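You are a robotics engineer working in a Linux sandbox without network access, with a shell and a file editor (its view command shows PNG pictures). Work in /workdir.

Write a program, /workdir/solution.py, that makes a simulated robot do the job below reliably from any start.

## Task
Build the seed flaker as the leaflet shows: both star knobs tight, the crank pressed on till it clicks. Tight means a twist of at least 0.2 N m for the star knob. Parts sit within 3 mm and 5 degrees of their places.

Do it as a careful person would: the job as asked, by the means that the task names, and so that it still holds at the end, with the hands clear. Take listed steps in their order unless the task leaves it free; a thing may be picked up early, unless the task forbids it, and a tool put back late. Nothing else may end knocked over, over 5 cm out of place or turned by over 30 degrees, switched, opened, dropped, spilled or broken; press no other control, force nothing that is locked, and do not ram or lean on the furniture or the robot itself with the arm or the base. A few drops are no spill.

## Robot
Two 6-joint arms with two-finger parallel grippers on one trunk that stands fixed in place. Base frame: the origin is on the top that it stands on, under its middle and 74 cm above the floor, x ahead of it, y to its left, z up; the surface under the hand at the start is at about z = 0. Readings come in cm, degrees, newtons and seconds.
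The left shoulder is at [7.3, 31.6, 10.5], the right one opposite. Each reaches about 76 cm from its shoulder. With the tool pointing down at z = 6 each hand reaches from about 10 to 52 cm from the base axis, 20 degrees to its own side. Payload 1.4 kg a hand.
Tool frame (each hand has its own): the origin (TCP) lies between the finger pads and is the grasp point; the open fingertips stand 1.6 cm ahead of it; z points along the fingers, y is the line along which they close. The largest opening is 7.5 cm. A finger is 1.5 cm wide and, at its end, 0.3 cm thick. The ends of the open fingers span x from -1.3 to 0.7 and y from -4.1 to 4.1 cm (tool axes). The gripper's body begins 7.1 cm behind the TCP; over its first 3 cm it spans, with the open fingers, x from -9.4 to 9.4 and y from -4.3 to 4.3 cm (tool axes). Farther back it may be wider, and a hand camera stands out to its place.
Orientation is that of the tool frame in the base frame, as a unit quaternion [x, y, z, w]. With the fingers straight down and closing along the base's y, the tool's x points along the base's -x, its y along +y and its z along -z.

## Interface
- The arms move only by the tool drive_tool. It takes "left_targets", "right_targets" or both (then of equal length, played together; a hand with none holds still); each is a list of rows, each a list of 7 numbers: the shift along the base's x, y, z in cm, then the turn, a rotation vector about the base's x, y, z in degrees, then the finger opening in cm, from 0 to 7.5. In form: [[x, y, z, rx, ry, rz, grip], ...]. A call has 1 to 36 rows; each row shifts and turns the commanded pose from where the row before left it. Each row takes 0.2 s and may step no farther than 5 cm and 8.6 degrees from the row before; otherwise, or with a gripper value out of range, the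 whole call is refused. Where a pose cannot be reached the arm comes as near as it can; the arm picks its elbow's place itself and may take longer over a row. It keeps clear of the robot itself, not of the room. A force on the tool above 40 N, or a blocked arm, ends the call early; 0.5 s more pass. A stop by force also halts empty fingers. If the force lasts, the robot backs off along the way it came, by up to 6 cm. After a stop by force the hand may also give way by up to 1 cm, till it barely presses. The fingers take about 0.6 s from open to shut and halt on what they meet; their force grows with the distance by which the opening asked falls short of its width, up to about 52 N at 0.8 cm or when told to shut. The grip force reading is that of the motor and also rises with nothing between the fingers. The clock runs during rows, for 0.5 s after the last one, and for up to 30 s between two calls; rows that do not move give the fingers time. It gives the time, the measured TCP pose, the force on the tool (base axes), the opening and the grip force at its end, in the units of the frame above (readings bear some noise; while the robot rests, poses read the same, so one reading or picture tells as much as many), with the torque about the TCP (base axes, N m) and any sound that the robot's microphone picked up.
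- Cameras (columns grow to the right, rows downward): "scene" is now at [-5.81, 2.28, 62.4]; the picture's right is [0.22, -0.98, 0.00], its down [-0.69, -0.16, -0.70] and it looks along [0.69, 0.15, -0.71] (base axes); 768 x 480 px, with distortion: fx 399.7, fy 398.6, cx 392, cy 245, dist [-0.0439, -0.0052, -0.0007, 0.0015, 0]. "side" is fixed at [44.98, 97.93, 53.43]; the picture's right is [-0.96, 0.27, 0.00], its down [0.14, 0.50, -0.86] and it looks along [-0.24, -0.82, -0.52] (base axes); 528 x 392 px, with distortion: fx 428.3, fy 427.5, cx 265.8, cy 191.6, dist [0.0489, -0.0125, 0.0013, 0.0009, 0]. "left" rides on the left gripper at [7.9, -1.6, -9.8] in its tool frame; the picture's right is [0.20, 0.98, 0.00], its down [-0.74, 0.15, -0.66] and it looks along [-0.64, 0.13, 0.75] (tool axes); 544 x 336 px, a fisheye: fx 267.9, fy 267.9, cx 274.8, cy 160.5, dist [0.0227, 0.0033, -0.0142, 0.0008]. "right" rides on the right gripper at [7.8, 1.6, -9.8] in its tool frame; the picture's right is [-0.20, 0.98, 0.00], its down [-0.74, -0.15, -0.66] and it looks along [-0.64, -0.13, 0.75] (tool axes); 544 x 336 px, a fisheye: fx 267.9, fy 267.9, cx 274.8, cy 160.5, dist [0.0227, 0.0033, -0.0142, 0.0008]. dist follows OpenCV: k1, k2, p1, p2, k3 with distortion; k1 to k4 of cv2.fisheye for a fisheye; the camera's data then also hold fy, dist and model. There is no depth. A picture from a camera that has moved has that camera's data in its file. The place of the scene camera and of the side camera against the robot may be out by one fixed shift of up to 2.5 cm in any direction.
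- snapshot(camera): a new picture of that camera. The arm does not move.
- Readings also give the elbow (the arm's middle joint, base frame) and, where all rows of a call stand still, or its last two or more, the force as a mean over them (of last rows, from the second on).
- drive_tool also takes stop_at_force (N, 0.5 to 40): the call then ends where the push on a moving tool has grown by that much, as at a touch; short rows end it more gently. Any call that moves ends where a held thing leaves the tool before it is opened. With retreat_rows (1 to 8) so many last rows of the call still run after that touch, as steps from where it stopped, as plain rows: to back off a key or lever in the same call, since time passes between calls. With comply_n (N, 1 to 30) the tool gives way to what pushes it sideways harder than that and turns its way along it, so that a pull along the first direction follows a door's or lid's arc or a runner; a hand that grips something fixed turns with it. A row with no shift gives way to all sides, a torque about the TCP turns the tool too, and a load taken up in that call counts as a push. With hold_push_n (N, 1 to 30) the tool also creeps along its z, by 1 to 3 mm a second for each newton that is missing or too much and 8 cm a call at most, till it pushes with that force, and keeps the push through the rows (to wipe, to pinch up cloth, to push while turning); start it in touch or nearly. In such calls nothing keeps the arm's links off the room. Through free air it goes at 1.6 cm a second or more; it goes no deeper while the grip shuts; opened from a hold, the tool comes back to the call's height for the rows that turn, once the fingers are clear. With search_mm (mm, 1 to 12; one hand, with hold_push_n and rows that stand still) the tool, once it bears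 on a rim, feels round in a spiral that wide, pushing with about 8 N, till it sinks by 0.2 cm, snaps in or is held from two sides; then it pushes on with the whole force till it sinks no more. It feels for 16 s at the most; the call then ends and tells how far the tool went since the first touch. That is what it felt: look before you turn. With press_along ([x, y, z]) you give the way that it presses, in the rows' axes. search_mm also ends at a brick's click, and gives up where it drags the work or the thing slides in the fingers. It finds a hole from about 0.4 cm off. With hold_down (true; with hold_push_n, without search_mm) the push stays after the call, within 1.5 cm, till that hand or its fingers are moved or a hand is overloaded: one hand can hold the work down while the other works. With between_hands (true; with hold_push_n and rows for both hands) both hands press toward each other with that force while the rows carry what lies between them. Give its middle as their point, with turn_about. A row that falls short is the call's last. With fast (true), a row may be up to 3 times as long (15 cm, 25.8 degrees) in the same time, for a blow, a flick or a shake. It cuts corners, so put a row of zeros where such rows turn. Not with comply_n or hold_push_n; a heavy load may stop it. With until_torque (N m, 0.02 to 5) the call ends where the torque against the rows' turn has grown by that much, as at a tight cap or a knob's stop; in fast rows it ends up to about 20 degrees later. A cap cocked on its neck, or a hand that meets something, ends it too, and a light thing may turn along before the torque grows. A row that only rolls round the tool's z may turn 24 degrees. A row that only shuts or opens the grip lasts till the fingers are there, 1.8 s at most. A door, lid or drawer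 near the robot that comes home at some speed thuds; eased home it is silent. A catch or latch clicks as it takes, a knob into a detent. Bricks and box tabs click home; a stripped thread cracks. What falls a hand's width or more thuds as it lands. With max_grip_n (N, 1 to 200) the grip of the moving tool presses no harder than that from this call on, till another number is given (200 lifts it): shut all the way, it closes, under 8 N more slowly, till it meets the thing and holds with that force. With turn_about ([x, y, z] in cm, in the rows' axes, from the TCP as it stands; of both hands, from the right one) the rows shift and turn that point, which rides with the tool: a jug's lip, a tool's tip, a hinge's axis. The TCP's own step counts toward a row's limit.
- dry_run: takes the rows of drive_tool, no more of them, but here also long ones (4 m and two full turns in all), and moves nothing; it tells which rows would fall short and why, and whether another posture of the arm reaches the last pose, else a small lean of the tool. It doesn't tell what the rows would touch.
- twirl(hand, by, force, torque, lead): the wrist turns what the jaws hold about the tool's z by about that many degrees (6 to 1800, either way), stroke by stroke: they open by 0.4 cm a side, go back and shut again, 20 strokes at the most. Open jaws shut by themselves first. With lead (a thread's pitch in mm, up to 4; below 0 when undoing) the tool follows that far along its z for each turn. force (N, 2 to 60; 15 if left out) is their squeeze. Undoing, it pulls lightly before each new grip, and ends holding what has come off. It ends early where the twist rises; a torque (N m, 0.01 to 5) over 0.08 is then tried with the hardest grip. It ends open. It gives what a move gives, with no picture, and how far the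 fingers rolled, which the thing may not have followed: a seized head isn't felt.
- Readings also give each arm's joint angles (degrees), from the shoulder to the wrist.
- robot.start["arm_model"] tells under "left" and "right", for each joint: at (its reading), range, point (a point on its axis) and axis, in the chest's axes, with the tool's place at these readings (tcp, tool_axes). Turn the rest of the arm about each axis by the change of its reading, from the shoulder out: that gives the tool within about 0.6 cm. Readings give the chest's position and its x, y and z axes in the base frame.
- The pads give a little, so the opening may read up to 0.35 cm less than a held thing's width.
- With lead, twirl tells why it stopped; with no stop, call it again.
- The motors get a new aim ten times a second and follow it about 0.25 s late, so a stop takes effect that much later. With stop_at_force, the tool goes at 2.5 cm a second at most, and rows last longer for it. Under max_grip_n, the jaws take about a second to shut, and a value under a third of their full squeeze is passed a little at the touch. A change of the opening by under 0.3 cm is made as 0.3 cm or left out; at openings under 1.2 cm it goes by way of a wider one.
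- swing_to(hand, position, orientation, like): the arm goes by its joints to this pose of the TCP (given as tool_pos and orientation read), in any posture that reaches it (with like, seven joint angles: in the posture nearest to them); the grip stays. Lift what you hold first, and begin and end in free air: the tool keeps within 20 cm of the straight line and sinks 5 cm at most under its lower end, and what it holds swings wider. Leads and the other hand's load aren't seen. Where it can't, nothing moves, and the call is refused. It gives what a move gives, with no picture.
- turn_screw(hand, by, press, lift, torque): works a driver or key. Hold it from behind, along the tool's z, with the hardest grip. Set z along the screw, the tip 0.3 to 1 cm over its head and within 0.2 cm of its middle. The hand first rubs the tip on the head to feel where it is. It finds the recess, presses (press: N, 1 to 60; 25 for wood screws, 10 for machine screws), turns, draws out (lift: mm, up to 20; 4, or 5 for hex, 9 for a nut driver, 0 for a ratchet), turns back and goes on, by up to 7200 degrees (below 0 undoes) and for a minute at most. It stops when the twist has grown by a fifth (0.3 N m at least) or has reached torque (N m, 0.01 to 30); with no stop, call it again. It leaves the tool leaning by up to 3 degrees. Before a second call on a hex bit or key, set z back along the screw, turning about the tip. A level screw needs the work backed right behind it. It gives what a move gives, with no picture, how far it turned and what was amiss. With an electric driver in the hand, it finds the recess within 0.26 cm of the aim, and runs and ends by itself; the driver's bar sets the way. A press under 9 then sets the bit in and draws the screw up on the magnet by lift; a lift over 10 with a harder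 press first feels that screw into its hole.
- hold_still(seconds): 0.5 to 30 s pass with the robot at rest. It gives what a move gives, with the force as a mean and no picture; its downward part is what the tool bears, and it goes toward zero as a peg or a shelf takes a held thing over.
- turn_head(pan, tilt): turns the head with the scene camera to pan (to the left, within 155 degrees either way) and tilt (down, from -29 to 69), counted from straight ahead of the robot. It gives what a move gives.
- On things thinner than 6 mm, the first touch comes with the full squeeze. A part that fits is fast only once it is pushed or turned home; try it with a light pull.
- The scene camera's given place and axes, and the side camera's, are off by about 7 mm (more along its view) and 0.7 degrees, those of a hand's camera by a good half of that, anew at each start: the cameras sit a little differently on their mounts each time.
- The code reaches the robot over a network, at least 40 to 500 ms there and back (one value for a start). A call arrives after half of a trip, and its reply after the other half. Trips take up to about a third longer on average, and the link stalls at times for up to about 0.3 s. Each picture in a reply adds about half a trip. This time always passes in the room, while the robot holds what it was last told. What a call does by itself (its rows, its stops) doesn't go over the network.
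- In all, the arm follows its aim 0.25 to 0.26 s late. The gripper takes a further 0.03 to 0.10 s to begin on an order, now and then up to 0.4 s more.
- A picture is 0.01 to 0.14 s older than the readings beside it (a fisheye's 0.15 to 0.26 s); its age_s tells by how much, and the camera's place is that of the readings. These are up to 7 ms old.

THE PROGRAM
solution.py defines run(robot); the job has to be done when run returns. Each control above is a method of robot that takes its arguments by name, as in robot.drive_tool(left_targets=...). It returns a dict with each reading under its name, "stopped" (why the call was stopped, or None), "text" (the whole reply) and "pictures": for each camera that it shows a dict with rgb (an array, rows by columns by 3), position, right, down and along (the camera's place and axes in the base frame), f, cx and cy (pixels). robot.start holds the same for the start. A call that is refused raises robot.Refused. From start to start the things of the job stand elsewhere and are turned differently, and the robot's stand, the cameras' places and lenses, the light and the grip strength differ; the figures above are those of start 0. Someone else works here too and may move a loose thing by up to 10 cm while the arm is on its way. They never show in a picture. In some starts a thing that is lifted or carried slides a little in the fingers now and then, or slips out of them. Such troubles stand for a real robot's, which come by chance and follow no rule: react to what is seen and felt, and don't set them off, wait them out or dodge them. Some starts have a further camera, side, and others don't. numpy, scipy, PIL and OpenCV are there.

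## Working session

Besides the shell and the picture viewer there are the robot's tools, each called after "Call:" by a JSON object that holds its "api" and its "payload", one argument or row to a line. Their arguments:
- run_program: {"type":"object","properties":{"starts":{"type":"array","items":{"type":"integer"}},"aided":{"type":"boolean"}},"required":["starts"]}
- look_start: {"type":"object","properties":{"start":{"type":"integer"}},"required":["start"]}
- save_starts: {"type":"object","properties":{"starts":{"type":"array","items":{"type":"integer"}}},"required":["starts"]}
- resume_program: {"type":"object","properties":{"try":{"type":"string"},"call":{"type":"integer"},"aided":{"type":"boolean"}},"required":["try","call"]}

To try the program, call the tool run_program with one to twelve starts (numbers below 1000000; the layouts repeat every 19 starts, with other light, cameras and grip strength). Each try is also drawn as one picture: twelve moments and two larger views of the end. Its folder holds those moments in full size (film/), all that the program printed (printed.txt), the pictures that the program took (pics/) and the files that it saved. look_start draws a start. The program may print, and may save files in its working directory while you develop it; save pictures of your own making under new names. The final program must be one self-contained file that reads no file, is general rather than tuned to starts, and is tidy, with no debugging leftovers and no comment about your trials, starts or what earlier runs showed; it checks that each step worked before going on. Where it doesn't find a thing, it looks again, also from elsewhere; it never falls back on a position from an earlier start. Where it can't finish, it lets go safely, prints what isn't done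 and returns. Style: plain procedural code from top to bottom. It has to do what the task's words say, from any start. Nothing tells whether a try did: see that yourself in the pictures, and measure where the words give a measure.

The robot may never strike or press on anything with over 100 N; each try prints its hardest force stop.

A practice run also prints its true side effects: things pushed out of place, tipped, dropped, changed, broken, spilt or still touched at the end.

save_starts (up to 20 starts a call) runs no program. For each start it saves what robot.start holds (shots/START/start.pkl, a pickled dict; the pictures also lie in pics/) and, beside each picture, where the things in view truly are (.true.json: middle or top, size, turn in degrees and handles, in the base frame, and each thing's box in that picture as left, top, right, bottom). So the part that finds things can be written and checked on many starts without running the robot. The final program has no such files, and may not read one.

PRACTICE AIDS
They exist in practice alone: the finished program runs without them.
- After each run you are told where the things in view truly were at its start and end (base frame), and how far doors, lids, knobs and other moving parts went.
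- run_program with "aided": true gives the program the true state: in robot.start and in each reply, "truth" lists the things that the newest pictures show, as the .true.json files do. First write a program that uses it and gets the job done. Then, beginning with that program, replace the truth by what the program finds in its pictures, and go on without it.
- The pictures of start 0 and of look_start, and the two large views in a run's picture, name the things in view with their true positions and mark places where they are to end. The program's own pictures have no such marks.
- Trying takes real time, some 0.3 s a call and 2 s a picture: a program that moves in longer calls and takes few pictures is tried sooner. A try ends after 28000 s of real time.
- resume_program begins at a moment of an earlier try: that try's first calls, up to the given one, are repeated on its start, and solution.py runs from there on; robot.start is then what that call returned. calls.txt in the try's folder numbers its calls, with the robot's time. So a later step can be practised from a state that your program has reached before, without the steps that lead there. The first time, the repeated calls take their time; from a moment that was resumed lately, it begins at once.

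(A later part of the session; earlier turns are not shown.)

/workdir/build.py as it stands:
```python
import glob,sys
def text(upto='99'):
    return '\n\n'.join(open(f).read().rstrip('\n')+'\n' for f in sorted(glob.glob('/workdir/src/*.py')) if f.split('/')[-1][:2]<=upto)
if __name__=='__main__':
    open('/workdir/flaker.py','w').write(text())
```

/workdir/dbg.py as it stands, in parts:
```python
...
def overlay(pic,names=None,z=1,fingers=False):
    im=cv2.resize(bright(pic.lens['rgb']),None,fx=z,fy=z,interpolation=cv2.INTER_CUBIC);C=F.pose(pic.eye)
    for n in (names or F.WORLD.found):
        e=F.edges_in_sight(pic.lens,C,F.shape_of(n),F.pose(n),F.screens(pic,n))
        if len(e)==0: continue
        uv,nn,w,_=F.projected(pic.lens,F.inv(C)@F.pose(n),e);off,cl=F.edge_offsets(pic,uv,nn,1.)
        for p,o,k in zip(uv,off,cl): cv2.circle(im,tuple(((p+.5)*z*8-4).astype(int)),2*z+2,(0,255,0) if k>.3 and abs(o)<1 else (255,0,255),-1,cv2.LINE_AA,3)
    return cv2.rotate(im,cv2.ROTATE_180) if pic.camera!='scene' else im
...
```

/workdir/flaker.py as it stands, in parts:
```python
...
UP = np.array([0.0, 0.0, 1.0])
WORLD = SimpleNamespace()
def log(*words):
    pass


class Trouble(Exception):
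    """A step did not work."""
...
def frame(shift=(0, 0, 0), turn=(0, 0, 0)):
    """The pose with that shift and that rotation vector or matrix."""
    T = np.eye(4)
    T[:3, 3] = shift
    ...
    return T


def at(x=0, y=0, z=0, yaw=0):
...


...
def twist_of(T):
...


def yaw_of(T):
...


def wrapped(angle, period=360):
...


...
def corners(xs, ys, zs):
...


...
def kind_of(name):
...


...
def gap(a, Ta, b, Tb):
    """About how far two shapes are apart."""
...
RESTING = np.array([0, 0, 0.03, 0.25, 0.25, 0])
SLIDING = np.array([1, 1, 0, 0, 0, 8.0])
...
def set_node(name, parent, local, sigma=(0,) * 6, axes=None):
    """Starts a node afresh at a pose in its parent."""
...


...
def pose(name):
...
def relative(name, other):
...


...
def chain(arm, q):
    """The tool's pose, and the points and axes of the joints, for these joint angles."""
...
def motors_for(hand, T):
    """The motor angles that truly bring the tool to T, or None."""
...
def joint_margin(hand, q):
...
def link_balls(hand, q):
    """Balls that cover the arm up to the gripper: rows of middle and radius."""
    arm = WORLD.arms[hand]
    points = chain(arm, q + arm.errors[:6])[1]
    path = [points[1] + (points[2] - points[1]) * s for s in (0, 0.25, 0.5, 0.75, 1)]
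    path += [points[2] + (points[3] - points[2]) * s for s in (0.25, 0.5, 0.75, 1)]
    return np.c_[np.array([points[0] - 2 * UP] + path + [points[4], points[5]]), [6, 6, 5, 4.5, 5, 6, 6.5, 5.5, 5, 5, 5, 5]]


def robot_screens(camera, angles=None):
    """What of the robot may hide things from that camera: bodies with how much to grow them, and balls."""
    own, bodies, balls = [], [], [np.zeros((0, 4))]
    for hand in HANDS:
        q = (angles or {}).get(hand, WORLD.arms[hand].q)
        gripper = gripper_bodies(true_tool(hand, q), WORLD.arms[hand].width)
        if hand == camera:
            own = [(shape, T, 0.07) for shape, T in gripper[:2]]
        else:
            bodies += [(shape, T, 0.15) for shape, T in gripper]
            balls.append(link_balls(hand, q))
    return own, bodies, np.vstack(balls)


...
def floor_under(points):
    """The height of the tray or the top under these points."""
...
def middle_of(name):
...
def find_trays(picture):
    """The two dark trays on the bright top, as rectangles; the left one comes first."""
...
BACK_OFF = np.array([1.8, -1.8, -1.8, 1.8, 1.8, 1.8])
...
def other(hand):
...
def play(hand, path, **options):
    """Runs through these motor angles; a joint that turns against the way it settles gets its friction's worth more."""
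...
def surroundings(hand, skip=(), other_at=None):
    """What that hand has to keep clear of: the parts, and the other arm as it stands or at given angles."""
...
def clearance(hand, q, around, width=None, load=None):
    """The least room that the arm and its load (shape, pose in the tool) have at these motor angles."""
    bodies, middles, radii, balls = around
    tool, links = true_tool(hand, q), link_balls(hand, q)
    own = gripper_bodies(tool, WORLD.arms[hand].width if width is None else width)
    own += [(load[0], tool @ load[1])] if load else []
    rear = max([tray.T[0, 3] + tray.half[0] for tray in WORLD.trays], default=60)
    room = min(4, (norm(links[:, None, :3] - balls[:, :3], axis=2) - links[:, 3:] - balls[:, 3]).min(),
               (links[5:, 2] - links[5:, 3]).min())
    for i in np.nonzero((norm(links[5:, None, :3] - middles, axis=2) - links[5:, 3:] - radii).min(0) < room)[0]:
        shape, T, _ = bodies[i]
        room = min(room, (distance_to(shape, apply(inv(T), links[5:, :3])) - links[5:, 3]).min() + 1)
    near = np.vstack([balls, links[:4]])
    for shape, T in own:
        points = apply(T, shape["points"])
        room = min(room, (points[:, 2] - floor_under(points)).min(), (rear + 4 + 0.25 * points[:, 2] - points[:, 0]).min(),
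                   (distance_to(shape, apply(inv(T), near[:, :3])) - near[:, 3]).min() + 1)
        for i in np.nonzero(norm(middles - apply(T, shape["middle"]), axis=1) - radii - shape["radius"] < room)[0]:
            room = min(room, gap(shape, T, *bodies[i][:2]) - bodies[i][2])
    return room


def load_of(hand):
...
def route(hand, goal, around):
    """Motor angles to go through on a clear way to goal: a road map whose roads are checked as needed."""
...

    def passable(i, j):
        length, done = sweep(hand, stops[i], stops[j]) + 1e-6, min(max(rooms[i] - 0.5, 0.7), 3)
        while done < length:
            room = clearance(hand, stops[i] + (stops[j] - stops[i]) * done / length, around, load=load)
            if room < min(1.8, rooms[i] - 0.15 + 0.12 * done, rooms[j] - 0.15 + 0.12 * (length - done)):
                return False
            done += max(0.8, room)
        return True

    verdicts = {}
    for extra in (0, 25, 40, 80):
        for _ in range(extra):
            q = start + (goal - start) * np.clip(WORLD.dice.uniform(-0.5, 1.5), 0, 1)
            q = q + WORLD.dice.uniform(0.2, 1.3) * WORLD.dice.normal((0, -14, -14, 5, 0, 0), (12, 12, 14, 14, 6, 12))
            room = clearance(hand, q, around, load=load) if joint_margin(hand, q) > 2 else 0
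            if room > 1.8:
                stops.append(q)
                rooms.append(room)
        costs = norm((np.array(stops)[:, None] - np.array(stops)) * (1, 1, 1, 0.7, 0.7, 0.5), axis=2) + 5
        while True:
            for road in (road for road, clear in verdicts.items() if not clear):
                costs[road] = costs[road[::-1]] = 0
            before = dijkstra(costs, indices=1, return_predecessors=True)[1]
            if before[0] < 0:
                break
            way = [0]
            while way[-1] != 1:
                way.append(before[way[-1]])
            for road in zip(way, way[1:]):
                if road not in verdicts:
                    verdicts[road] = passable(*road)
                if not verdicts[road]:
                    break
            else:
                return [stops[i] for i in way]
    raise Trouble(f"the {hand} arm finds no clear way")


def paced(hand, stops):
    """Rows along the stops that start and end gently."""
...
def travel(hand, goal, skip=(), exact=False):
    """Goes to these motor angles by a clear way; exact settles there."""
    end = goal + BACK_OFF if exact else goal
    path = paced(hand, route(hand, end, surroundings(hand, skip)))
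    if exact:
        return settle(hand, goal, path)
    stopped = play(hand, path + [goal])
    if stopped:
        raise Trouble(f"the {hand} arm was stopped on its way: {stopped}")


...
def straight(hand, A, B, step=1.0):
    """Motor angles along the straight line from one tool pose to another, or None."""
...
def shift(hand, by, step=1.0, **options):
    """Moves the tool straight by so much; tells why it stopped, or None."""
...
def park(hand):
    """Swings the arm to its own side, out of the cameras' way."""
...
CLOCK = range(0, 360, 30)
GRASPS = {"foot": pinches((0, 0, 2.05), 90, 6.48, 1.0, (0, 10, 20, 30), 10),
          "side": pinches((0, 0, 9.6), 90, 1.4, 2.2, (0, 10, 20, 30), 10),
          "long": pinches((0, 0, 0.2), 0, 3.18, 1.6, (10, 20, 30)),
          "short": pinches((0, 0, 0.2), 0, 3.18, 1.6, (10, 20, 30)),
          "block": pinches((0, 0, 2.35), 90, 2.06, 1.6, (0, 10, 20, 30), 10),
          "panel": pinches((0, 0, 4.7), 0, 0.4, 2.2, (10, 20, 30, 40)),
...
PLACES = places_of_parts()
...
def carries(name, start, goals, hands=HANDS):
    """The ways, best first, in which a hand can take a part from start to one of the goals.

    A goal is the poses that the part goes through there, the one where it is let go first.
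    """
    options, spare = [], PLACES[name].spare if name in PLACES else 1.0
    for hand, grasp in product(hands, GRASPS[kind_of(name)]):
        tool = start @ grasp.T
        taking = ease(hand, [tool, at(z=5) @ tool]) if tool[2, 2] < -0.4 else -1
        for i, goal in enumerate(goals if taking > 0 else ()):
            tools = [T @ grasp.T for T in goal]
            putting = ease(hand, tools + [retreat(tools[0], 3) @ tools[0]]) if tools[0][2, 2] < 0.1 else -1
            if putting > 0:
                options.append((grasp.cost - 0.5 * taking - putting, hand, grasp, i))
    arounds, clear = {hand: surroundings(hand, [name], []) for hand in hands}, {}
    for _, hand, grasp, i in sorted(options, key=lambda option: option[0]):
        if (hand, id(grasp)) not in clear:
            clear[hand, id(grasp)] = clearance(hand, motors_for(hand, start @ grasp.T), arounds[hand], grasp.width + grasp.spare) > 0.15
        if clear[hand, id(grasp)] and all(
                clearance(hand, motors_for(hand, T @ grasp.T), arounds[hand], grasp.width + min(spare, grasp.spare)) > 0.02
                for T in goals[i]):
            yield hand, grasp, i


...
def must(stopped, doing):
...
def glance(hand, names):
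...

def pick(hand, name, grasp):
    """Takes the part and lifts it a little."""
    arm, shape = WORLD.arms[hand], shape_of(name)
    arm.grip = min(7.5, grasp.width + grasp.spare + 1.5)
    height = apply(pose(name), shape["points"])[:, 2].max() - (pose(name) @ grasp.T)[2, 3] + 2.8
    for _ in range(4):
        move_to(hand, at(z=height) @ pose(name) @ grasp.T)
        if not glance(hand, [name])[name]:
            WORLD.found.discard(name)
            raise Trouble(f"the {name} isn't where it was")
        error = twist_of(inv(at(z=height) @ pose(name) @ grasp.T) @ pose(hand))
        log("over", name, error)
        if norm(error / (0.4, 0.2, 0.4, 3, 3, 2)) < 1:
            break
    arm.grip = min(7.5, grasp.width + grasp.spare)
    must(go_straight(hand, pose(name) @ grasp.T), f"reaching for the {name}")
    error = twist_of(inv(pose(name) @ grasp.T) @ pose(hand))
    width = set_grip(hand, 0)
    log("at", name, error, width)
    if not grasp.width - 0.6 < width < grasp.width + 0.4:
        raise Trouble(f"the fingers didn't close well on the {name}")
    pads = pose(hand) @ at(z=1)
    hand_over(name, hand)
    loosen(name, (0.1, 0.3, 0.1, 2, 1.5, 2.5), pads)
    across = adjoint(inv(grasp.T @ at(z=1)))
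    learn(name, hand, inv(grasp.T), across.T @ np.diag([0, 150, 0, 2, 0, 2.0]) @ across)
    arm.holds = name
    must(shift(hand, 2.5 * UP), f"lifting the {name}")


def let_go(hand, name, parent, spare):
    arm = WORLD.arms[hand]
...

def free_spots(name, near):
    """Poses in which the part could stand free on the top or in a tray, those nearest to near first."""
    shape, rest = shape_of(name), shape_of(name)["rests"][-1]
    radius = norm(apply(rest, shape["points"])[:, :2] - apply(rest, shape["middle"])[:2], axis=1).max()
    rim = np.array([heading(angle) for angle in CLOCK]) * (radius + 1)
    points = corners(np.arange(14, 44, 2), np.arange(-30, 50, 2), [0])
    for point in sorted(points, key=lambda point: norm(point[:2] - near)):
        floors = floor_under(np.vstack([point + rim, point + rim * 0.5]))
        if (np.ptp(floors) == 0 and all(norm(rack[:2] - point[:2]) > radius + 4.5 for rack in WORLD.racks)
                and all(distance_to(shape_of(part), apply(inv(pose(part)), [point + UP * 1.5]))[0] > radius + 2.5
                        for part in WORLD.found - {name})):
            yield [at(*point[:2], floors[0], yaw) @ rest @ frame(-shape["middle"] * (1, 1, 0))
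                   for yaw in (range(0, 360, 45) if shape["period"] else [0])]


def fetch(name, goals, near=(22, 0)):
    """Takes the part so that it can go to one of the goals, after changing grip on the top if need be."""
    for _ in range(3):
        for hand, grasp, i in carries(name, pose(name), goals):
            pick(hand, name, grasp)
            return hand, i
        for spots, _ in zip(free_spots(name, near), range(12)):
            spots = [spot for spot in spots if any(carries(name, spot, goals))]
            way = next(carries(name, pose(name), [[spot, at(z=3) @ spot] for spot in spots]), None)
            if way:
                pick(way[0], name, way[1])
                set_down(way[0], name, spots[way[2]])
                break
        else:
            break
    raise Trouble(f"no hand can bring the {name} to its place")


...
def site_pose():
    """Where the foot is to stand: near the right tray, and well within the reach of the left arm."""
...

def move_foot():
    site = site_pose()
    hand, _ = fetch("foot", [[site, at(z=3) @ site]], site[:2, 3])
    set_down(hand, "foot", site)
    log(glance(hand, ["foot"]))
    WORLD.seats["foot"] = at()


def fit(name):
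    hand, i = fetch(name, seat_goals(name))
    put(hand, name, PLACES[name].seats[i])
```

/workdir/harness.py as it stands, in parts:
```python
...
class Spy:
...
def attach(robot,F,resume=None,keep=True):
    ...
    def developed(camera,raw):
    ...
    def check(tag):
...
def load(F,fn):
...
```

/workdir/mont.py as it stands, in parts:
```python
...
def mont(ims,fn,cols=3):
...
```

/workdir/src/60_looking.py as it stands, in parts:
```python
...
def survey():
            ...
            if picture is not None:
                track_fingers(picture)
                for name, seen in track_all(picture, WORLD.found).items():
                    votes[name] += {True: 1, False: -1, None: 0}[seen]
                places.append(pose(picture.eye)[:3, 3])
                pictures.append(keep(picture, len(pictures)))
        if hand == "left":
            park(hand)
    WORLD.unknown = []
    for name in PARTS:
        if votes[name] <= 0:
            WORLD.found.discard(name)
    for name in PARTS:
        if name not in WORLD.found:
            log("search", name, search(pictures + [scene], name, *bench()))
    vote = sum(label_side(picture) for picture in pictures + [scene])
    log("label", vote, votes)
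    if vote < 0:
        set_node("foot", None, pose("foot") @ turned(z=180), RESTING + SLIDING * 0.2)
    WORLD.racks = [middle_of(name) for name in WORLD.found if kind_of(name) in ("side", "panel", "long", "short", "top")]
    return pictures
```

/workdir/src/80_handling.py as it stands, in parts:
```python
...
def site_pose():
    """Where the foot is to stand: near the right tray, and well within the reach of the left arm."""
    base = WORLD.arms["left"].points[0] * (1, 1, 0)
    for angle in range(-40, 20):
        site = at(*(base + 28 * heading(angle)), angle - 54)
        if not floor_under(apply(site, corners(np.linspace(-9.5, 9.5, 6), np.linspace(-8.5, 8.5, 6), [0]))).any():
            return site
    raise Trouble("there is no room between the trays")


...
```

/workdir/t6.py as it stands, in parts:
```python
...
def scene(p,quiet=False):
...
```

View /workdir/runs/011_start0/film/11_127s.png

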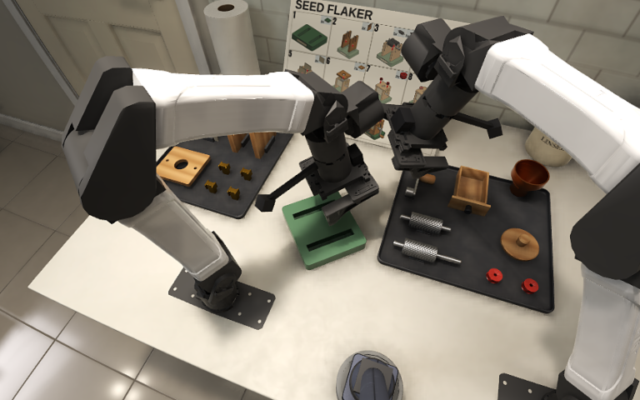

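```bash
cd /workdir; python3 - <<'E'
p='src/40_vision.py';s=open(p).read()
a=s.index('    points = chain(arm, q + arm.errors[:6])[1]\n    path');b=s.index('def robot_screens')
s=s[:a]+'''    _, points, axes = chain(arm, q + arm.errors[:6])
    path = [points[0] - 2 * UP] + [points[1] + (points[2] - points[1]) * s for s in (0, 0.25, 0.5, 0.75, 1)]
    path += [points[2] + (points[3] - points[2]) * s for s in (0.25, 0.5, 0.75, 1)]
    path += [points[4] - 6 * axes[4] * arm.axes[4, 0], points[4], points[5]]
    return np.c_[np.array(path), [6, 6, 5, 4.5, 5, 6, 6.5, 5.5, 5, 5, 5, 4.5, 4.5]]


'''+s[b:]
open(p,'w').write(s)
p='src/50_motion.py';s=open(p).read()
s=s.replace('''    end = goal + BACK_OFF if exact else goal
    path = paced(hand, route(hand, end, surroundings(hand, skip)))
''','''    end = goal + BACK_OFF if exact else goal
    if WORLD.arms[other(hand)].holds is None and (clearance(hand, end, surroundings(hand, WORLD.found), load=load_of(hand))
                                                  < clearance(hand, end, surroundings(hand, WORLD.found, []), load=load_of(hand)) - 1):
        park(other(hand))
    path = paced(hand, route(hand, end, surroundings(hand, skip)))
''')
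open(p,'w').write(s)
p='src/80_handling.py';s=open(p).read()
s=s.replace('''    """Takes the part and lifts it a little."""''','''    """Closes the hand on the part."""''')
s=s.replace('''    must(shift(hand, 2.5 * UP), f"lifting the {name}")


def let_go''','''

def lift(hand, name, grasp):
    pick(hand, name, grasp)
    must(shift(hand, 2.5 * UP), f"lifting the {name}")


def let_go''')
s=s.replace('            pick(hand, name, grasp)\n            return hand, i','            lift(hand, name, grasp)\n            return hand, i').replace('pick(way[0], name, way[1])','lift(way[0], name, way[1])')
s=s.replace('def fetch(name, goals, near=(22, 0)):','def fetch(name, goals):').replace('free_spots(name, near), range','free_spots(name), range')
s=s.replace('''def free_spots(name, near):
    """Poses in which the part could stand free on the top or in a tray, those nearest to near first."""''','''def free_spots(name):
    """Poses in which the part could stand free on the top or in a tray, those between the arms first."""''').replace('norm(point[:2] - near)','norm(point[:2] - (22, 0))')
a=s.index('def move_foot');b=s.index('def fit(')
s=s[:a]+'''def slides(site):
    """The ways in which the left hand can slide the foot towards the site, by way of the middle of the gap."""
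    now = at(*pose("foot")[:2, 3], 0, yaw_of(pose("foot")))
    lane = corners([site[0, 3]], np.arange(-10, 60.0), [0])
    left, right = WORLD.trays
    lane = lane[(floor_under(lane) == 0) & (lane[:, 1] < left.T[1, 3]) & (lane[:, 1] > right.T[1, 3])].mean(0)
    miss, around = wrapped(yaw_of(site) - yaw_of(now)), surroundings("left", ["foot"], [])
    for short in range(0, 180, 30):
        for turn, grasp in product((miss, miss - 360 * np.sign(miss)), GRASPS["foot"]):
            turn -= np.sign(turn) * short
            stops = [at(*lane, yaw_of(now) + turn * share) for share in np.linspace(0, 1, 5)] if abs(turn) > 15 else []
            stops = [now] + stops + ([] if short else [site])
            qs = [motors_for("left", stop @ grasp.T) for stop in stops]
            if (all(joint_margin("left", q) > 8 and clearance("left", q, around, 7.5) > 0.8 for q in qs)
                    and np.abs(np.diff(qs, axis=0)).max() < 100):
                yield grasp, stops[1:]


def slide_foot():
    """The foot is too heavy to carry: the fingers hold it by its slots, take off some weight and slide it."""
    site = site_pose()
    for _ in range(4):
        if norm(twist_of(inv(site) @ pose("foot")) / (1.5, 1.5, 9, 9, 9, 6)) < 1:
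            WORLD.seats["foot"] = at()
            return
        grasp, stops = next(slides(site), (None, None))
        if grasp is None:
            break
        pick("left", "foot", grasp)
        tools = [pose("left")] + [stop @ inv(relative("foot", "left")) for stop in stops]
        path = [q for A, B in zip(tools, tools[1:]) for q in straight("left", at(z=1.6) @ A, at(z=1.6) @ B, 1.2)]
        must(play("left", path + path[-1:] * 2), "sliding the foot")
        log("slid", twist_of(inv(stops[-1]) @ pose("foot")))
        must(play("left", [WORLD.arms["left"].q] * 2), "sliding the foot")
        let_go("left", "foot", None, 1.0)
        set_node("foot", None, at(*pose("foot")[:2, 3], 0, yaw_of(pose("foot"))), RESTING + SLIDING * 0.3)
        log(glance("left", ["foot"]))
    raise Trouble("the foot can't be brought into reach")


'''+s[b:]
open(p,'w').write(s)
p='src/70_places.py';s=open(p).read()
s=s.replace('6.48, 1.0, (0, 10, 20, 30), 10)','6.48, 1.0, (10, 20), 10)').replace('spare = [], PLACES[name].spare if name in PLACES else 1.0','spare = [], PLACES[name].spare')
open(p,'w').write(s)
E
python3 build.py
cat > solution.py <<'E'
import sys;sys.path.insert(0,'/workdir')
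import harness,flaker as F,dbg,time,pickle
from flaker import *
def run(robot):
    r=harness.attach(robot,F,resume='/workdir/runs/011_start0/ck_survey.pkl')
    slide_foot();r.check('foot')
    for n in ('side 1','side 2'):
        fit(n);r.check(n)
E
cat > lg <<'E'
#!/bin/bash
# usage: lg run [from] [to]
awk -v a=${2:-0} -v b=${3:-99999} '$1>=a && $1<=b' /workdir/runs/$1*/log.txt | sed "s/drive_tool {'\(.\)[a-z]*_targets': /\1/;s/np.True_/Y/g;s/np.False_/N/g" | grep -v "^[0-9]* {" | awk '/^[0-9]+     /{printf " |%s", substr($0,index($0,$2));next}{printf "\n%s",$0}END{print ""}' | sed 's/  */ /g' | cut -c1-${W:-260}
E
chmod +x lg
```

```text
(no output)
```

Call:
{"api": "resume_program", "payload": {
  "try": "011_start0",
  "call": 20
}}

```text
start 0: the program crashed; ended at 150 s after 41 calls; force stops 0; side effects: none; picture: runs/013_start0/film.png
truly, at the start (base frame, cm): flaker foot middle [40.7, 20.4, 1.3], turned 85.0 degrees; flaker side middle [44.5, 45.5, 7.0], turned -90.0 degrees; guard panel middle [42.0, 55.2, 3.4], turned -90.0 degrees; bearing block middle [33.0, 44.0, 1.9], turned -90.0 degrees; bearing block middle [27.0, 44.0, 1.9], turned -90.0 degrees; flaker side middle [44.5, 39.0, 7.0], turned 90.0 degrees; guard panel middle [47.5, 55.2, 3.4], turned -90.0 degrees; bearing block middle [33.0, 38.2, 1.9], turned -90.0 degrees; bearing block middle [27.0, 38.2, 1.9], turned -90.0 degrees; long roller middle [26.5, -4.4, 2.0], turned 0.0 degrees; short roller middle [33.2, -3.0, 2.0], turned 0.0 degrees; flaker top middle [30.5, 54.5, 1.9], turned -90.0 degrees; seed hopper middle [49.7, -21.7, 3.9], turned -171.0 degrees; hopper lid middle [34.8, -22.0, 2.1], turned -90.0 degrees; flake drawer middle [44.4,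 -11.0, 2.2], turned -90.0 degrees; star knob middle [26.0, -17.5, 1.2], turned -90.0 degrees
truly, at the end (base frame, cm): flaker foot middle [28.7, 16.6, 1.3], turned -85.0 degrees; flaker side middle [44.5, 45.5, 7.0], turned -90.0 degrees; guard panel middle [42.0, 55.2, 3.4], turned -90.0 degrees; bearing block middle [33.0, 44.0, 1.9], turned -90.0 degrees; bearing block middle [27.0, 44.0, 1.9], turned -90.0 degrees; flaker side middle [44.5, 39.0, 7.0], turned 90.0 degrees; guard panel middle [47.5, 55.2, 3.4], turned -90.0 degrees; bearing block middle [33.0, 38.2, 1.9], turned -90.0 degrees; bearing block middle [27.0, 38.2, 1.9], turned -90.0 degrees; long roller middle [26.5, -4.4, 2.0], turned 0.0 degrees; short roller middle [33.2, -3.0, 2.0], turned 0.0 degrees; flaker top middle [30.5, 54.5, 1.9], turned -90.0 degrees; seed hopper middle [49.7, -21.7, 3.9], turned -171.0 degrees; hopper lid middle [34.8, -22.0, 2.1], turned -90.0 degrees; flake drawer middle [44.4, -11.0, 2.2], turned -90.0 degrees; star knob middle [26.0, -17.5, 1.2], turned -90.0 degrees
Traceback (most recent call last):
  File "solution.py", line 6, in run
    slide_foot();r.check('foot')
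    ~~~~~~~~~~^^
  File "/workdir/flaker.py", line 1832, in slide_foot
    raise Trouble("the foot can't be brought into reach")
flaker.Trouble: the foot can't be brought into reach
```

```bash
cd /workdir; ./lg 013
```

```text
21 l36} t=72 ([43.7, 22.73, 10.59], [2.3, 0.1, 1.7], 7.5) 
22 l11} t=74 ([40.88, 19.91, 5.72], [-0.6, -0.5, 0.1], 7.5) 
23 pic left |foot q0.86 c0.76 s14 a39 
23 over foot [-0.17 -0.25 -0.15 -0.54 -0.57 0.39]
24 l9} t=77 ([40.71, 20.25, 5.52], [0.7, -0.9, 1.6], 7.5) 
25 pic left |foot q0.87 c0.74 s2 a39 
25 over foot [ 0.04 0.05 0. -0.31 0.16 0.05]
26 l7} t=80 ([40.72, 20.34, 3.01], [-0.5, -1.4, 1.4], 7.5) 
27 l1} t=81 ([40.7, 20.22, 3.01], [1.2, -1.8, 2.4], 6.52) 
27 at foot [-0.01 0.13 0.1 -0.03 0.1 -0.09] 6.52
28 l36} t=89 ([28.84, 18.66, 3.38], [5.6, 0.8, -9.2], 6.52) 
29 l9} t=92 ([28.75, 18.91, 3.42], [2.9, 0.1, -10.7], 6.52) 
29 slid [0.54 0.39 0.37 0.08 0.33 5.59]
30 l2} t=93 ([28.85, 18.99, 3.34], [0.7, -0.6, 2.0], 6.52) 
31 l1} t=94 ([28.83, 19.0, 3.31], [-0.7, 0.3, -0.4], 7.5) 
32 l5} t=95 ([28.73, 19.24, 6.37], [-0.5, -0.2, -1.4], 7.5) 
33 pic left |foot q0.91 c0.68 s5 a40 
34 l36} t=108 ([28.51, 18.26, 10.02], [-0.4, 1.7, 0.4], 7.5) 
35 l13} t=111 ([28.42, 18.98, 5.43], [-1.0, -0.3, 0.5], 7.5) 
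36 pic left |foot q0.86 c0.69 s2 a39 
36 over foot [-0.02 0.01 0.08 0.06 0.05 0.06]
37 l7} t=114 ([28.44, 18.97, 3.2], [-0.2, -1.5, 1.7], 7.5) 
38 l1} t=115 ([28.42, 18.96, 3.16], [-2.0, 0.9, 2.0], 6.52) 
38 at foot [-0.06 -0.02 -0.08 0.03 0.16 0.01] 6.52
39 l28} t=122 ([28.69, 15.6, 3.88], [2.2, 9.7, -7.8], 6.52) 
39 slid [-2.16 1.14 0.64 1.9 4.27 3.09]
40 l2} t=123 ([28.72, 15.88, 3.75], [-0.1, 5.1, -0.5], 6.52) 
41 l1} t=124 ([28.77, 15.8, 3.75], [1.0, 1.7, 0.0], 7.5) 
42 l5} t=125 ([28.71, 15.62, 6.74], [1.6, -0.7, -1.4], 7.5) 
43 pic left |foot q0.90 c0.82 s2 a39 
44 l9} t=128 ([28.7, 16.24, 5.41], [-0.5, -1.2, 0.7], 7.5) 
45 pic left |foot q0.84 c0.70 s10 a39 
45 over foot [ 0.09 -0.02 0.16 -0.21 0.27 0.31]
46 l7} t=131 ([28.78, 16.25, 3.34], [-0.9, 0.0, 1.9], 7.5) 
47 l1} t=132 ([28.78, 16.25, 3.33], [-1.1, -1.6, 1.6], 6.52) 
47 at foot [-0.07 -0.01 -0.17 0.24 -0.12 0.1 ] 6.52
48 l5} t=134 ([28.63, 15.66, 3.87], [2.5, 10.9, -10.3], 6.52) 
48 slid [-2.1 1.06 0.49 1.45 3.31 3.35]
49 l2} t=135 ([28.73, 15.93, 3.74], [1.1, 4.4, -1.3], 6.52) 
50 l1} t=136 ([28.72, 15.92, 3.74], [0.0, 0.4, 0.2], 7.5) 
51 l5} t=138 ([28.61, 15.77, 6.89], [-1.4, 0.9, -2.6], 7.5) 
52 pic left |foot q0.89 c0.78 s2 a40 
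53 l9} t=140 ([28.76, 16.09, 5.75], [-1.0, -1.2, 0.4], 7.5) 
54 pic left |foot q0.86 c0.67 s15 a39 
54 over foot [-0.02 -0.17 -0.15 -0.05 -0.46 0.12]
55 l8} t=143 ([28.67, 16.2, 3.19], [0.4, -0.6, 1.1], 7.5) 
56 l1} t=144 ([28.67, 16.23, 3.17], [1.7, -1.7, 3.8], 6.52) 
56 at foot [ 0.04 -0.05 -0.03 0.11 -0. 0.03] 6.52
57 l5} t=146 ([28.55, 15.65, 3.7], [5.1, 11.4, -7.5], 6.52) 
57 slid [-2.05 1.02 0.5 0.89 3.31 3.37]
58 l2} t=147 ([28.63, 15.94, 3.54], [-1.0, 6.5, -1.6], 6.52) 
59 l1} t=148 ([28.61, 15.91, 3.54], [-0.9, 1.4, -0.2], 7.5) 
60 l5} t=150 ([28.51, 15.78, 6.61], [0.0, 1.7, -0.9], 7.5) 
61 pic left |foot q0.89 c0.84 s1 a40 
```

```bash
cd /workdir; cat > t8.py <<'E'
import harness,flaker as F,numpy as np,pickle,dbg
from flaker import *
p=harness.load(F,'runs/013_start0/st/0061.pkl')
print([(t.T[:2,3],yaw_of(t.T),t.half) for t in WORLD.trays],site_pose()[:2,3],pose('foot')[:3,3])
a=dbg.overlay(p,['foot'],1)
n,st=pickle.load(open('runs/011_start0/ck_survey.pkl','rb'))
c,raw,_=pickle.load(open('runs/011_start0/st/0004.pkl','rb'));raw['rgb']=cv2.imdecode(raw['rgb'],1);vars(WORLD).update(st)
sc=developed(c,raw);sc.robot=([],[],np.zeros((0,4)))
print([(t.T[:2,3],yaw_of(t.T),t.half) for t in find_trays(sc)],pose('scene eye')[:3,3],WORLD.head[:3,3])
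import glob
b=cv2.resize(cv2.imread(sorted(glob.glob('runs/013_start0/film/*'))[-1]),(544,336))
dbg.mont([a,b],'v/m.png',2)
E
python3 t8.py
```

```text
[(array([38.62, 48.41]), np.float64(0.8550973534584045), array([15.69, 14.5 ])), (array([ 39.53, -12.69]), np.float64(0.6510604023933411), array([15.85, 17.16]))] [28.93 13.95] [29.96 16.25  0.  ]
[(array([38.12, 48.16]), np.float64(0.6902772188186646), array([15.47, 14.51])), (array([ 38.75, -12.5 ]), np.float64(0.0), array([15.45, 16.95]))] [-6.97  2.82 60.73] [-7.31  3.17 60.89]
```

View /workdir/v/m.png

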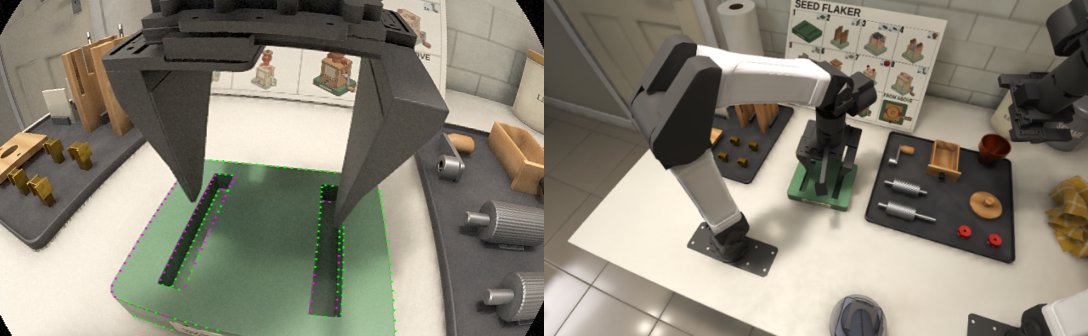

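```bash
cd /workdir; python3 - <<'E'
p='src/80_handling.py';s=open(p).read()
a=s.index('        tools = [pose("left")] + [stop');b=s.index('        let_go("left", "foot"')
s=s[:a]+'''        tools = [at(z=1.6) @ stop @ inv(relative("foot", "left")) for stop in [pose("foot")] + stops]
        for _ in range(3):
            path = [q for A, B in zip(tools, tools[1:]) for q in straight("left", A, B, 1.2)]
            must(play("left", path + path[-1:]), "sliding the foot")
            log("slid", twist_of(inv(stops[-1]) @ pose("foot")))
            miss = (stops[-1] - pose("foot"))[:3, 3] * (1, 1, 0)
            if norm(miss) < 1.2:
                break
            tools = [tools[-1], frame(miss * min(0.8, 2 / norm(miss))) @ tools[-1]]
        for _ in range(2):
            must(play("left", [WORLD.arms["left"].q] * 2), "sliding the foot")
'''+s[b:]
s=s.replace('/ (1.5, 1.5, 9, 9, 9, 6)) < 1','/ (2.5, 2.5, 9, 9, 9, 8)) < 1').replace('np.linspace(-9.5, 9.5, 6), np.linspace(-8.5, 8.5, 6)','np.linspace(-10.5, 10.5, 8), np.linspace(-9, 9, 8)')
open(p,'w').write(s)
p='src/60_looking.py';s=open(p).read()
s=s.replace('''    WORLD.unknown = []
''','''    WORLD.unknown = []
    for tray in WORLD.trays:
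        T = pose(scene.eye) @ inv(scene.taken_from) @ tray.T
        tray.T = at(*T[:2, 3], 0, yaw_of(T))
''')
open(p,'w').write(s)
E
python3 build.py
```

```text
(no output)
```

Call:
{"api": "resume_program", "payload": {
  "try": "011_start0",
  "call": 20
}}

```text
start 0: the program crashed; ended at 135 s after 31 calls; force stops 0; side effects: fl cheek1 is still touched; picture: runs/014_start0/film.png
truly, at the start (base frame, cm): flaker foot middle [40.7, 20.4, 1.3], turned 85.0 degrees; flaker side middle [44.5, 45.5, 7.0], turned -90.0 degrees; guard panel middle [42.0, 55.2, 3.4], turned -90.0 degrees; bearing block middle [33.0, 44.0, 1.9], turned -90.0 degrees; bearing block middle [27.0, 44.0, 1.9], turned -90.0 degrees; flaker side middle [44.5, 39.0, 7.0], turned 90.0 degrees; guard panel middle [47.5, 55.2, 3.4], turned -90.0 degrees; bearing block middle [33.0, 38.2, 1.9], turned -90.0 degrees; bearing block middle [27.0, 38.2, 1.9], turned -90.0 degrees; long roller middle [26.5, -4.4, 2.0], turned 0.0 degrees; short roller middle [33.2, -3.0, 2.0], turned 0.0 degrees; flaker top middle [30.5, 54.5, 1.9], turned -90.0 degrees; seed hopper middle [49.7, -21.7, 3.9], turned -171.0 degrees; hopper lid middle [34.8, -22.0, 2.1], turned -90.0 degrees; flake drawer middle [44.4, -11.0, 2.2], turned -90.0 degrees; star knob middle [26.0, -17.5, 1.2], turned -90.0 degrees
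truly, at the end (base frame, cm): flaker foot middle [29.2, 16.0, 1.3], turned -81.0 degrees; flaker side middle [44.5, 45.5, 7.0], turned -90.0 degrees; guard panel middle [42.0, 55.2, 3.4], turned -90.0 degrees; bearing block middle [33.0, 44.0, 1.9], turned -90.0 degrees; bearing block middle [27.0, 44.0, 1.9], turned -90.0 degrees; flaker side middle [44.3, 39.1, 9.3], turned 90.0 degrees; guard panel middle [47.5, 55.2, 3.4], turned -90.0 degrees; bearing block middle [33.0, 38.2, 1.9], turned -90.0 degrees; bearing block middle [27.0, 38.2, 1.9], turned -90.0 degrees; long roller middle [26.5, -4.4, 2.0], turned 0.0 degrees; short roller middle [33.2, -3.0, 2.0], turned 0.0 degrees; flaker top middle [30.5, 54.5, 1.9], turned -90.0 degrees; seed hopper middle [49.7, -21.7, 3.9], turned -171.0 degrees; hopper lid middle [34.8, -22.0, 2.1], turned -90.0 degrees; flake drawer middle [44.4, -11.0, 2.2], turned -90.0 degrees; star knob middle [26.0, -17.5, 1.2], turned -90.0 degrees
Traceback (most recent call last):
  File "solution.py", line 8, in run
    fit(n);r.check(n)
    ~~~^^^
  File "/workdir/flaker.py", line 1845, in fit
    hand, i = fetch(name, seat_goals(name))
              ~~~~~^^^^^^^^^^^^^^^^^^^^^^^^
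  File "/workdir/flaker.py", line 1682, in fetch
    set_down(way[0], name, spots[way[2]])
    ~~~~~~~~^^^^^^^^^^^^^^^^^^^^^^^^^^^^^
  File "/workdir/flaker.py", line 1646, in set_down
    move_to(hand, at(z=1.5) @ spot @ inv(relative(name, hand)))
    ~~~~~~~^^^^^^^^^^^^^^^^^^^^^^^^^^^^^^^^^^^^^^^^^^^^^^^^^^^^
  File "/workdir/flaker.py", line 1591, in move_to
    travel(hand, goal, exact=True)
    ~~~~~~^^^^^^^^^^^^^^^^^^^^^^^^
  File "/workdir/flaker.py", line 1286, in travel
    path = paced(hand, route(hand, end, surroundings(hand, skip)))
                       ~~~~~^^^^^^^^^^^^^^^^^^^^^^^^^^^^^^^^^^^^^
  File "/workdir/flaker.py", line 1265, in route
    raise Trouble(f"the {hand} arm finds no clear way")
flaker.Trouble: the left arm finds no clear way
```

```bash
cd /workdir; ./lg 014 39
```

```text
39 l1} t=111 ([29.47, 18.62, 3.07], [1.8, -0.6, 3.0], 6.52) 
39 at foot [ 0.06 0.01 -0.01 -0.24 0.04 0.06] 6.52
40 l25} t=116 ([30.09, 17.46, 3.79], [1.0, 12.8, -9.3], 6.52) 
40 slid [-2.23 1.69 0.61 3.16 4.32 3.92]
41 l3} t=118 ([28.97, 15.11, 3.72], [3.2, 8.3, -9.3], 6.52) 
41 slid [-0.05 0.41 0.56 3.2 3.9 3.79]
42 l2} t=119 ([29.09, 15.3, 3.65], [-0.3, 5.3, -0.5], 6.52) 
43 l2} t=120 ([29.11, 15.38, 3.56], [-0.8, 6.0, -0.3], 6.52) 
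44 l1} t=121 ([29.16, 15.44, 3.56], [0.5, 1.5, 0.2], 7.5) 
45 l5} t=122 ([29.01, 15.28, 6.48], [1.3, 0.8, -2.0], 7.5) 
46 pic left |foot q0.88 c0.82 s1 a40 
46 CHECK foot
47 l26} t=129 ([44.5, 39.17, 16.42], [1.0, -0.6, 0.8], 5.09) 
48 pic left |side 1 q0.84 c0.98 s2 a52 
48 over side 1 [-0.02 -0.19 0.06 -0.22 0.51 0.26]
49 l11} t=132 ([44.32, 39.39, 10.97], [3.4, -0.1, 0.9], 3.59) 
50 l1} t=133 ([44.31, 39.4, 10.97], [2.1, -0.8, 0.1], 1.35) 
50 at side 1 [0.09 0.04 0.09 0.16 0.1 0.23] 1.35
51 l4} t=135 ([44.12, 39.48, 13.19], [-2.8, -1.3, -3.7], 1.35) 
```

```bash
cd /workdir; python3 - <<'E'
p='src/50_motion.py';s=open(p).read()
s=s.replace('(points[:, 2] - floor_under(points)).min(),','(points[:, 2] - floor_under(points) * (3 if load else 1)).min(),')
s=s.replace('''    def passable(i, j):''','''    def passable(i, j, need):''').replace('if room < min(1.8, rooms[i]','if room < min(need, rooms[i]').replace('passable(*road)','passable(*road, need)')
s=s.replace('''    for extra in (0, 25, 40, 80):
''','''    for extra, need in ((0, 2.0), (25, 2.0), (40, 1.8), (80, 1.4), (160, 1.0)):
        verdicts = {road: clear for road, clear in verdicts.items() if clear or need == 2}
''').replace('if room > 1.8:','if room > need:')
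open(p,'w').write(s)
p='src/80_handling.py';s=open(p).read()
s=s.replace('''    for _ in range(3):
        for hand, grasp, i in carries(name, pose(name), goals):
            lift(hand, name, grasp)
            return hand, i
''','''    for _ in range(3):
        twins = [part for part in sorted(WORLD.found - set(WORLD.seats)) if kind_of(part) == kind_of(name)]
        for twin in sorted(twins, key=lambda part: norm(middle_of(part) - middle_of("foot"))):
            WORLD.nodes[name], WORLD.nodes[twin] = WORLD.nodes[twin], WORLD.nodes[name]
            for hand, grasp, i in carries(name, pose(name), goals):
                lift(hand, name, grasp)
                return hand, i
            WORLD.nodes[name], WORLD.nodes[twin] = WORLD.nodes[twin], WORLD.nodes[name]
''')
s=s.replace('must(shift(hand, 2.5 * UP), f"lifting','must(shift(hand, 3.2 * UP), f"lifting')
open(p,'w').write(s)
E
python3 build.py
cat > mk <<'E'
#!/bin/bash
# usage: mk run checkpoint 'code'  -> writes solution.py, prints the call number
cd /workdir; python3 build.py
d=$(ls -d runs/$1*|head -1)
cat > solution.py <<F
import sys;sys.path.insert(0,'/workdir')
import harness,flaker as F,dbg,time,pickle,traceback
from flaker import *
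def run(robot):
    r=harness.attach(robot,F,resume='/workdir/$d/ck_$2.pkl')
    def go(*names):
        for n in names: fit(n);r.check(n)
    try:
        $3
    except Exception: print(traceback.format_exc().replace('  File "/workdir/flaker.py", ','')[-700:])
F
python3 -c "import pickle,flaker;print('$d',pickle.load(open('$d/ck_$2.pkl','rb'))[0])"
E
chmod +x mk; ./mk 014 foot "go('side 1','side 2')"
```

```text
runs/014_start0 46
```

Call:
{"api": "resume_program", "payload": {
  "try": "014_start0",
  "call": 46
}}

```text
start 0: the program ran to its end; ended at 215 s after 45 calls; force stops 0; side effects: none; picture: runs/015_start0/film.png
truly, at the start (base frame, cm): flaker foot middle [40.7, 20.4, 1.3], turned 85.0 degrees; flaker side middle [44.5, 45.5, 7.0], turned -90.0 degrees; guard panel middle [42.0, 55.2, 3.4], turned -90.0 degrees; bearing block middle [33.0, 44.0, 1.9], turned -90.0 degrees; bearing block middle [27.0, 44.0, 1.9], turned -90.0 degrees; flaker side middle [44.5, 39.0, 7.0], turned 90.0 degrees; guard panel middle [47.5, 55.2, 3.4], turned -90.0 degrees; bearing block middle [33.0, 38.2, 1.9], turned -90.0 degrees; bearing block middle [27.0, 38.2, 1.9], turned -90.0 degrees; long roller middle [26.5, -4.4, 2.0], turned 0.0 degrees; short roller middle [33.2, -3.0, 2.0], turned 0.0 degrees; flaker top middle [30.5, 54.5, 1.9], turned -90.0 degrees; seed hopper middle [49.7, -21.7, 3.9], turned -171.0 degrees; hopper lid middle [34.8, -22.0, 2.1], turned -90.0 degrees; flake drawer middle [44.4, -11.0, 2.2], turned -90.0 degrees; star knob middle [26.0, -17.5, 1.2], turned -90.0 degrees
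truly, at the end (base frame, cm): flaker foot middle [29.2, 16.0, 1.3], turned -81.0 degrees; flaker side middle [28.6, 20.0, 7.6], turned -81.0 degrees; guard panel middle [42.0, 55.2, 3.4], turned -90.0 degrees; bearing block middle [33.0, 44.0, 1.9], turned -90.0 degrees; bearing block middle [27.0, 44.0, 1.9], turned -90.0 degrees; flaker side middle [29.8, 12.1, 7.6], turned 99.0 degrees; guard panel middle [47.5, 55.2, 3.4], turned -90.0 degrees; bearing block middle [33.0, 38.2, 1.9], turned -90.0 degrees; bearing block middle [27.0, 38.2, 1.9], turned -90.0 degrees; long roller middle [26.5, -4.4, 2.0], turned 0.0 degrees; short roller middle [33.2, -3.0, 2.0], turned 0.0 degrees; flaker top middle [30.5, 54.5, 1.9], turned -90.0 degrees; seed hopper middle [49.7, -21.7, 3.9], turned -171.0 degrees; hopper lid middle [34.8, -22.0, 2.1], turned -90.0 degrees; flake drawer middle [44.4, -11.0, 2.2], turned -90.0 degrees; star knob middle [26.0, -17.5, 1.2], turned -90.0 degrees
```

```bash
cd /workdir; ./lg 015; wc -l runs/014_start0/calls.txt; tail -2 runs/014_start0/calls.txt
```

```text
47 l31} t=130 ([44.23, 45.88, 16.64], [0.3, -0.4, 1.1], 5.09) 
48 pic left |side 1 q0.80 c0.97 s2 a51 
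48 over side 1 [-0.07 -0.11 -0.06 -0.38 0.23 0.14]
49 l11} t=133 ([44.16, 45.91, 10.92], [3.2, 0.1, 1.2], 3.59) 
50 l1} t=134 ([44.16, 45.92, 10.92], [2.7, 0.8, 1.0], 1.35) 
50 at side 1 [ 0.02 -0.07 0.2 0.03 0.47 -0.13] 1.35
51 l5} t=136 ([43.88, 45.82, 13.55], [-2.8, -1.7, -3.3], 1.35) 
52 l34} t=144 ([28.38, 19.66, 14.45], [-0.3, -1.3, -0.3], 1.35) 
53 pic left |foot q0.96 c0.76 s3 a17 |side 1 q0.78 c0.93 s2 a42 
54 pic right |foot q0.90 c0.89 s0 a21 
55 l9} t=149 ([28.42, 19.69, 13.37], [-0.1, 0.0, 0.7], 1.35) 
56 pic left |foot q0.95 c0.75 s1 a17 |side 1 q0.81 c0.96 s0 a42 
57 pic right |foot q0.89 c0.96 s0 a18 |side 1 q0.72 c0.90 s0 a4 
57 line side 1 0.14 [ 0.78 -1.62 0. ] 1.64 [ 0.26 0.01 0.11 0.1 -0.02 0.23]
58 l9} t=152 ([28.6, 19.85, 13.58], [-0.6, -0.7, 0.6], 1.35) 
58 line side 1 0.37 [-0.97 0.62 0. ] 1.01 [-0.15 -0.03 -0.27 0.2 0.08 -0.13]
59 l9} t=154 ([28.63, 19.74, 13.4], [-1.4, -1.6, 0.5], 1.35) 
59 line side 1 0.19 [0.86 0.88 0. ] 0.97 [-0.15 0.12 0. -0.2 -0.17 0.02]
60 l9} t=157 ([28.49, 19.81, 13.43], [-1.1, 0.1, 0.3], 1.35) 
60 line side 1 0.22 [-0.36 -0.65 0. ] 0.66 [-0.1 -0.07 0.06 0.08 -0.15 -0.14]
61 l9} t=159 ([28.53, 19.77, 13.43], [-0.5, -0.1, 0.1], 1.35) 
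61 line side 1 0.21 [-0.38 0.39 0. ] 0.42 [ 0.23 -0.1 0.13 -0.09 0.34 0.1 ]
62 l6} t=161 ([28.76, 19.68, 12.44], [-1.9, 0.9, -1.3], 1.35) 
62 entered side 1 0.74 [-0.18 -0.03 0. ] [0.35 0.68 0.44 2.38 1.91 1.98]
63 l7} t=163 ([28.62, 19.79, 11.65], [1.7, -1.6, 3.0], 1.35) 
63 home side 1 0.05 [-0.27 0.96 0. ]
64 l1} t=164 ([28.81, 19.72, 11.61], [0.2, -0.2, 1.7], 2.55) 
65 l5} t=166 ([28.9, 19.84, 14.93], [-1.8, 0.6, -1.1], 2.55) 
66 pic left |foot q0.92 c0.80 s1 a16 |side 1 q0.77 c0.97 s2 a52 
67 pic right |foot q0.90 c0.96 s0 a18 
67 seated side 1 [-0.03 0. 0. -0.16 0.26 -0.25]
67 CHECK side 1
68 l19} t=171 ([44.65, 39.43, 16.66], [-1.8, -1.0, -0.3], 5.15) 
69 pic left |side 2 q0.87 c0.97 s0 a50 
69 over side 2 [-0.23 0.08 -0.15 -0.18 -0.83 0.25]
70 l11} t=174 ([44.36, 39.38, 11.14], [-0.5, -1.0, -0.9], 3.65) 
71 l1} t=175 ([44.37, 39.35, 11.16], [0.2, 0.0, 0.2], 1.35) 
71 at side 2 [ 0.02 0.05 -0.08 0.2 0.05 -0.12] 1.35
72 l5} t=177 ([44.17, 39.33, 14.1], [-2.9, -0.9, -2.8], 1.35) 
73 l33} t=184 ([29.89, 11.5, 14.75], [-0.7, -1.2, 0.4], 1.35) 
74 pic left |side 2 q0.78 c0.97 s1 a51 |foot q0.93 c0.70 s1 a15 |side 1 q0.85 c0.90 s6 a78 
75 pic right |foot q0.82 c0.96 s0 a14 |side 2 q0.92 c0.94 s1 a5 
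76 l9} t=190 ([29.72, 11.71, 13.42], [0.0, -1.3, 0.7], 1.35) 
77 pic left |foot q0.90 c0.78 s1 a17 |side 2 q0.79 c0.98 s0 a51 |side 1 q0.88 c0.91 s2 a77 
78 pic right |foot q0.75 c0.90 s0 a12 |side 2 q0.67 c0.97 s0 a5 
78 line side 2 0.12 [-1.96 -1.09 0. ] 2.14 [-0.04 0.03 0.15 0.21 0.03 -0.18]
79 l9} t=193 ([29.92, 11.45, 13.71], [-0.6, -1.1, 0.7], 1.35) 
79 line side 2 0.40 [1.19 0.78 0. ] 1.29 [ 0.1 0. -0.36 0.09 0.09 0.21]
80 l9} t=195 ([29.81, 11.64, 13.5], [-0.3, -0.5, -0.1], 1.35) 
80 line side 2 0.20 [-0.65 -0.52 0. ] 0.72 [-0.17 -0.07 0.18 -0.02 -0.2 -0.23]
81 l9} t=198 ([29.9, 11.48, 13.53], [-0.3, -0.6, -0.3], 1.35) 
81 line side 2 0.22 [0.74 0.56 0. ] 0.77 [ 0.09 0.21 -0.2 0.02 0.1 0.12]
82 l9} t=200 ([29.78, 11.46, 13.56], [-0.5, -0.3, 0.8], 1.35) 
82 line side 2 0.25 [ 0.64 -0.51 0. ] 0.71 [ 0.31 -0.03 -0. 0.01 0.2 0.21]
83 l9} t=203 ([29.88, 11.67, 13.56], [0.1, -0.6, -0.5], 1.35) 
83 line side 2 0.26 [-0.88 0.12 0. ] 0.91 [-0.31 0. -0.04 0.11 -0.22 -0.25]
84 l9} t=205 ([29.91, 11.49, 13.41], [-1.2, -0.7, -1.1], 1.35) 
84 line side 2 0.11 [1.1 0.65 0. ] 1.17 [-0.02 0.21 0.08 -0.27 -0.1 -0.09]
85 l9} t=207 ([29.82, 11.49, 13.64], [-0.3, -0.9, 0.3], 1.35) 
85 line side 2 0.33 [ 0.54 -0.22 0. ] 0.57 [ 0.16 -0.08 -0.13 0.09 0.09 0.18]
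86 l6} t=209 ([30.06, 11.46, 12.34], [-0.8, 0.1, -1.0], 1.35) 
86 entered side 2 0.93 [-0.48 -0.32 0. ] [0.39 0.54 0.42 2.04 1.66 1.77]
87 l7} t=211 ([29.73, 11.57, 11.75], [2.2, -1.3, 3.7], 1.35) 
87 home side 2 0.05 [ 0.09 -0.71 0. ]
88 l1} t=212 ([29.81, 11.48, 11.75], [1.9, -2.1, 1.7], 2.55) 
89 l5} t=214 ([29.82, 11.61, 15.1], [-3.0, 2.5, -2.2], 2.55) 
90 pic left |foot q0.87 c0.77 s1 a15 |side 2 q0.81 c0.97 s1 a54 |side 1 q0.82 c0.92 s1 a76 
91 pic right |foot q0.77 c0.84 s0 a12 |side 2 q0.72 c0.89 s1 a5 
91 seated side 2 [ 0.03 0.01 0.01 -0.03 -0.14 -0.11]
91 CHECK side 2
51 runs/014_start0/calls.txt
50 133.1 s drive_tool
51 134.6 s drive_tool
```

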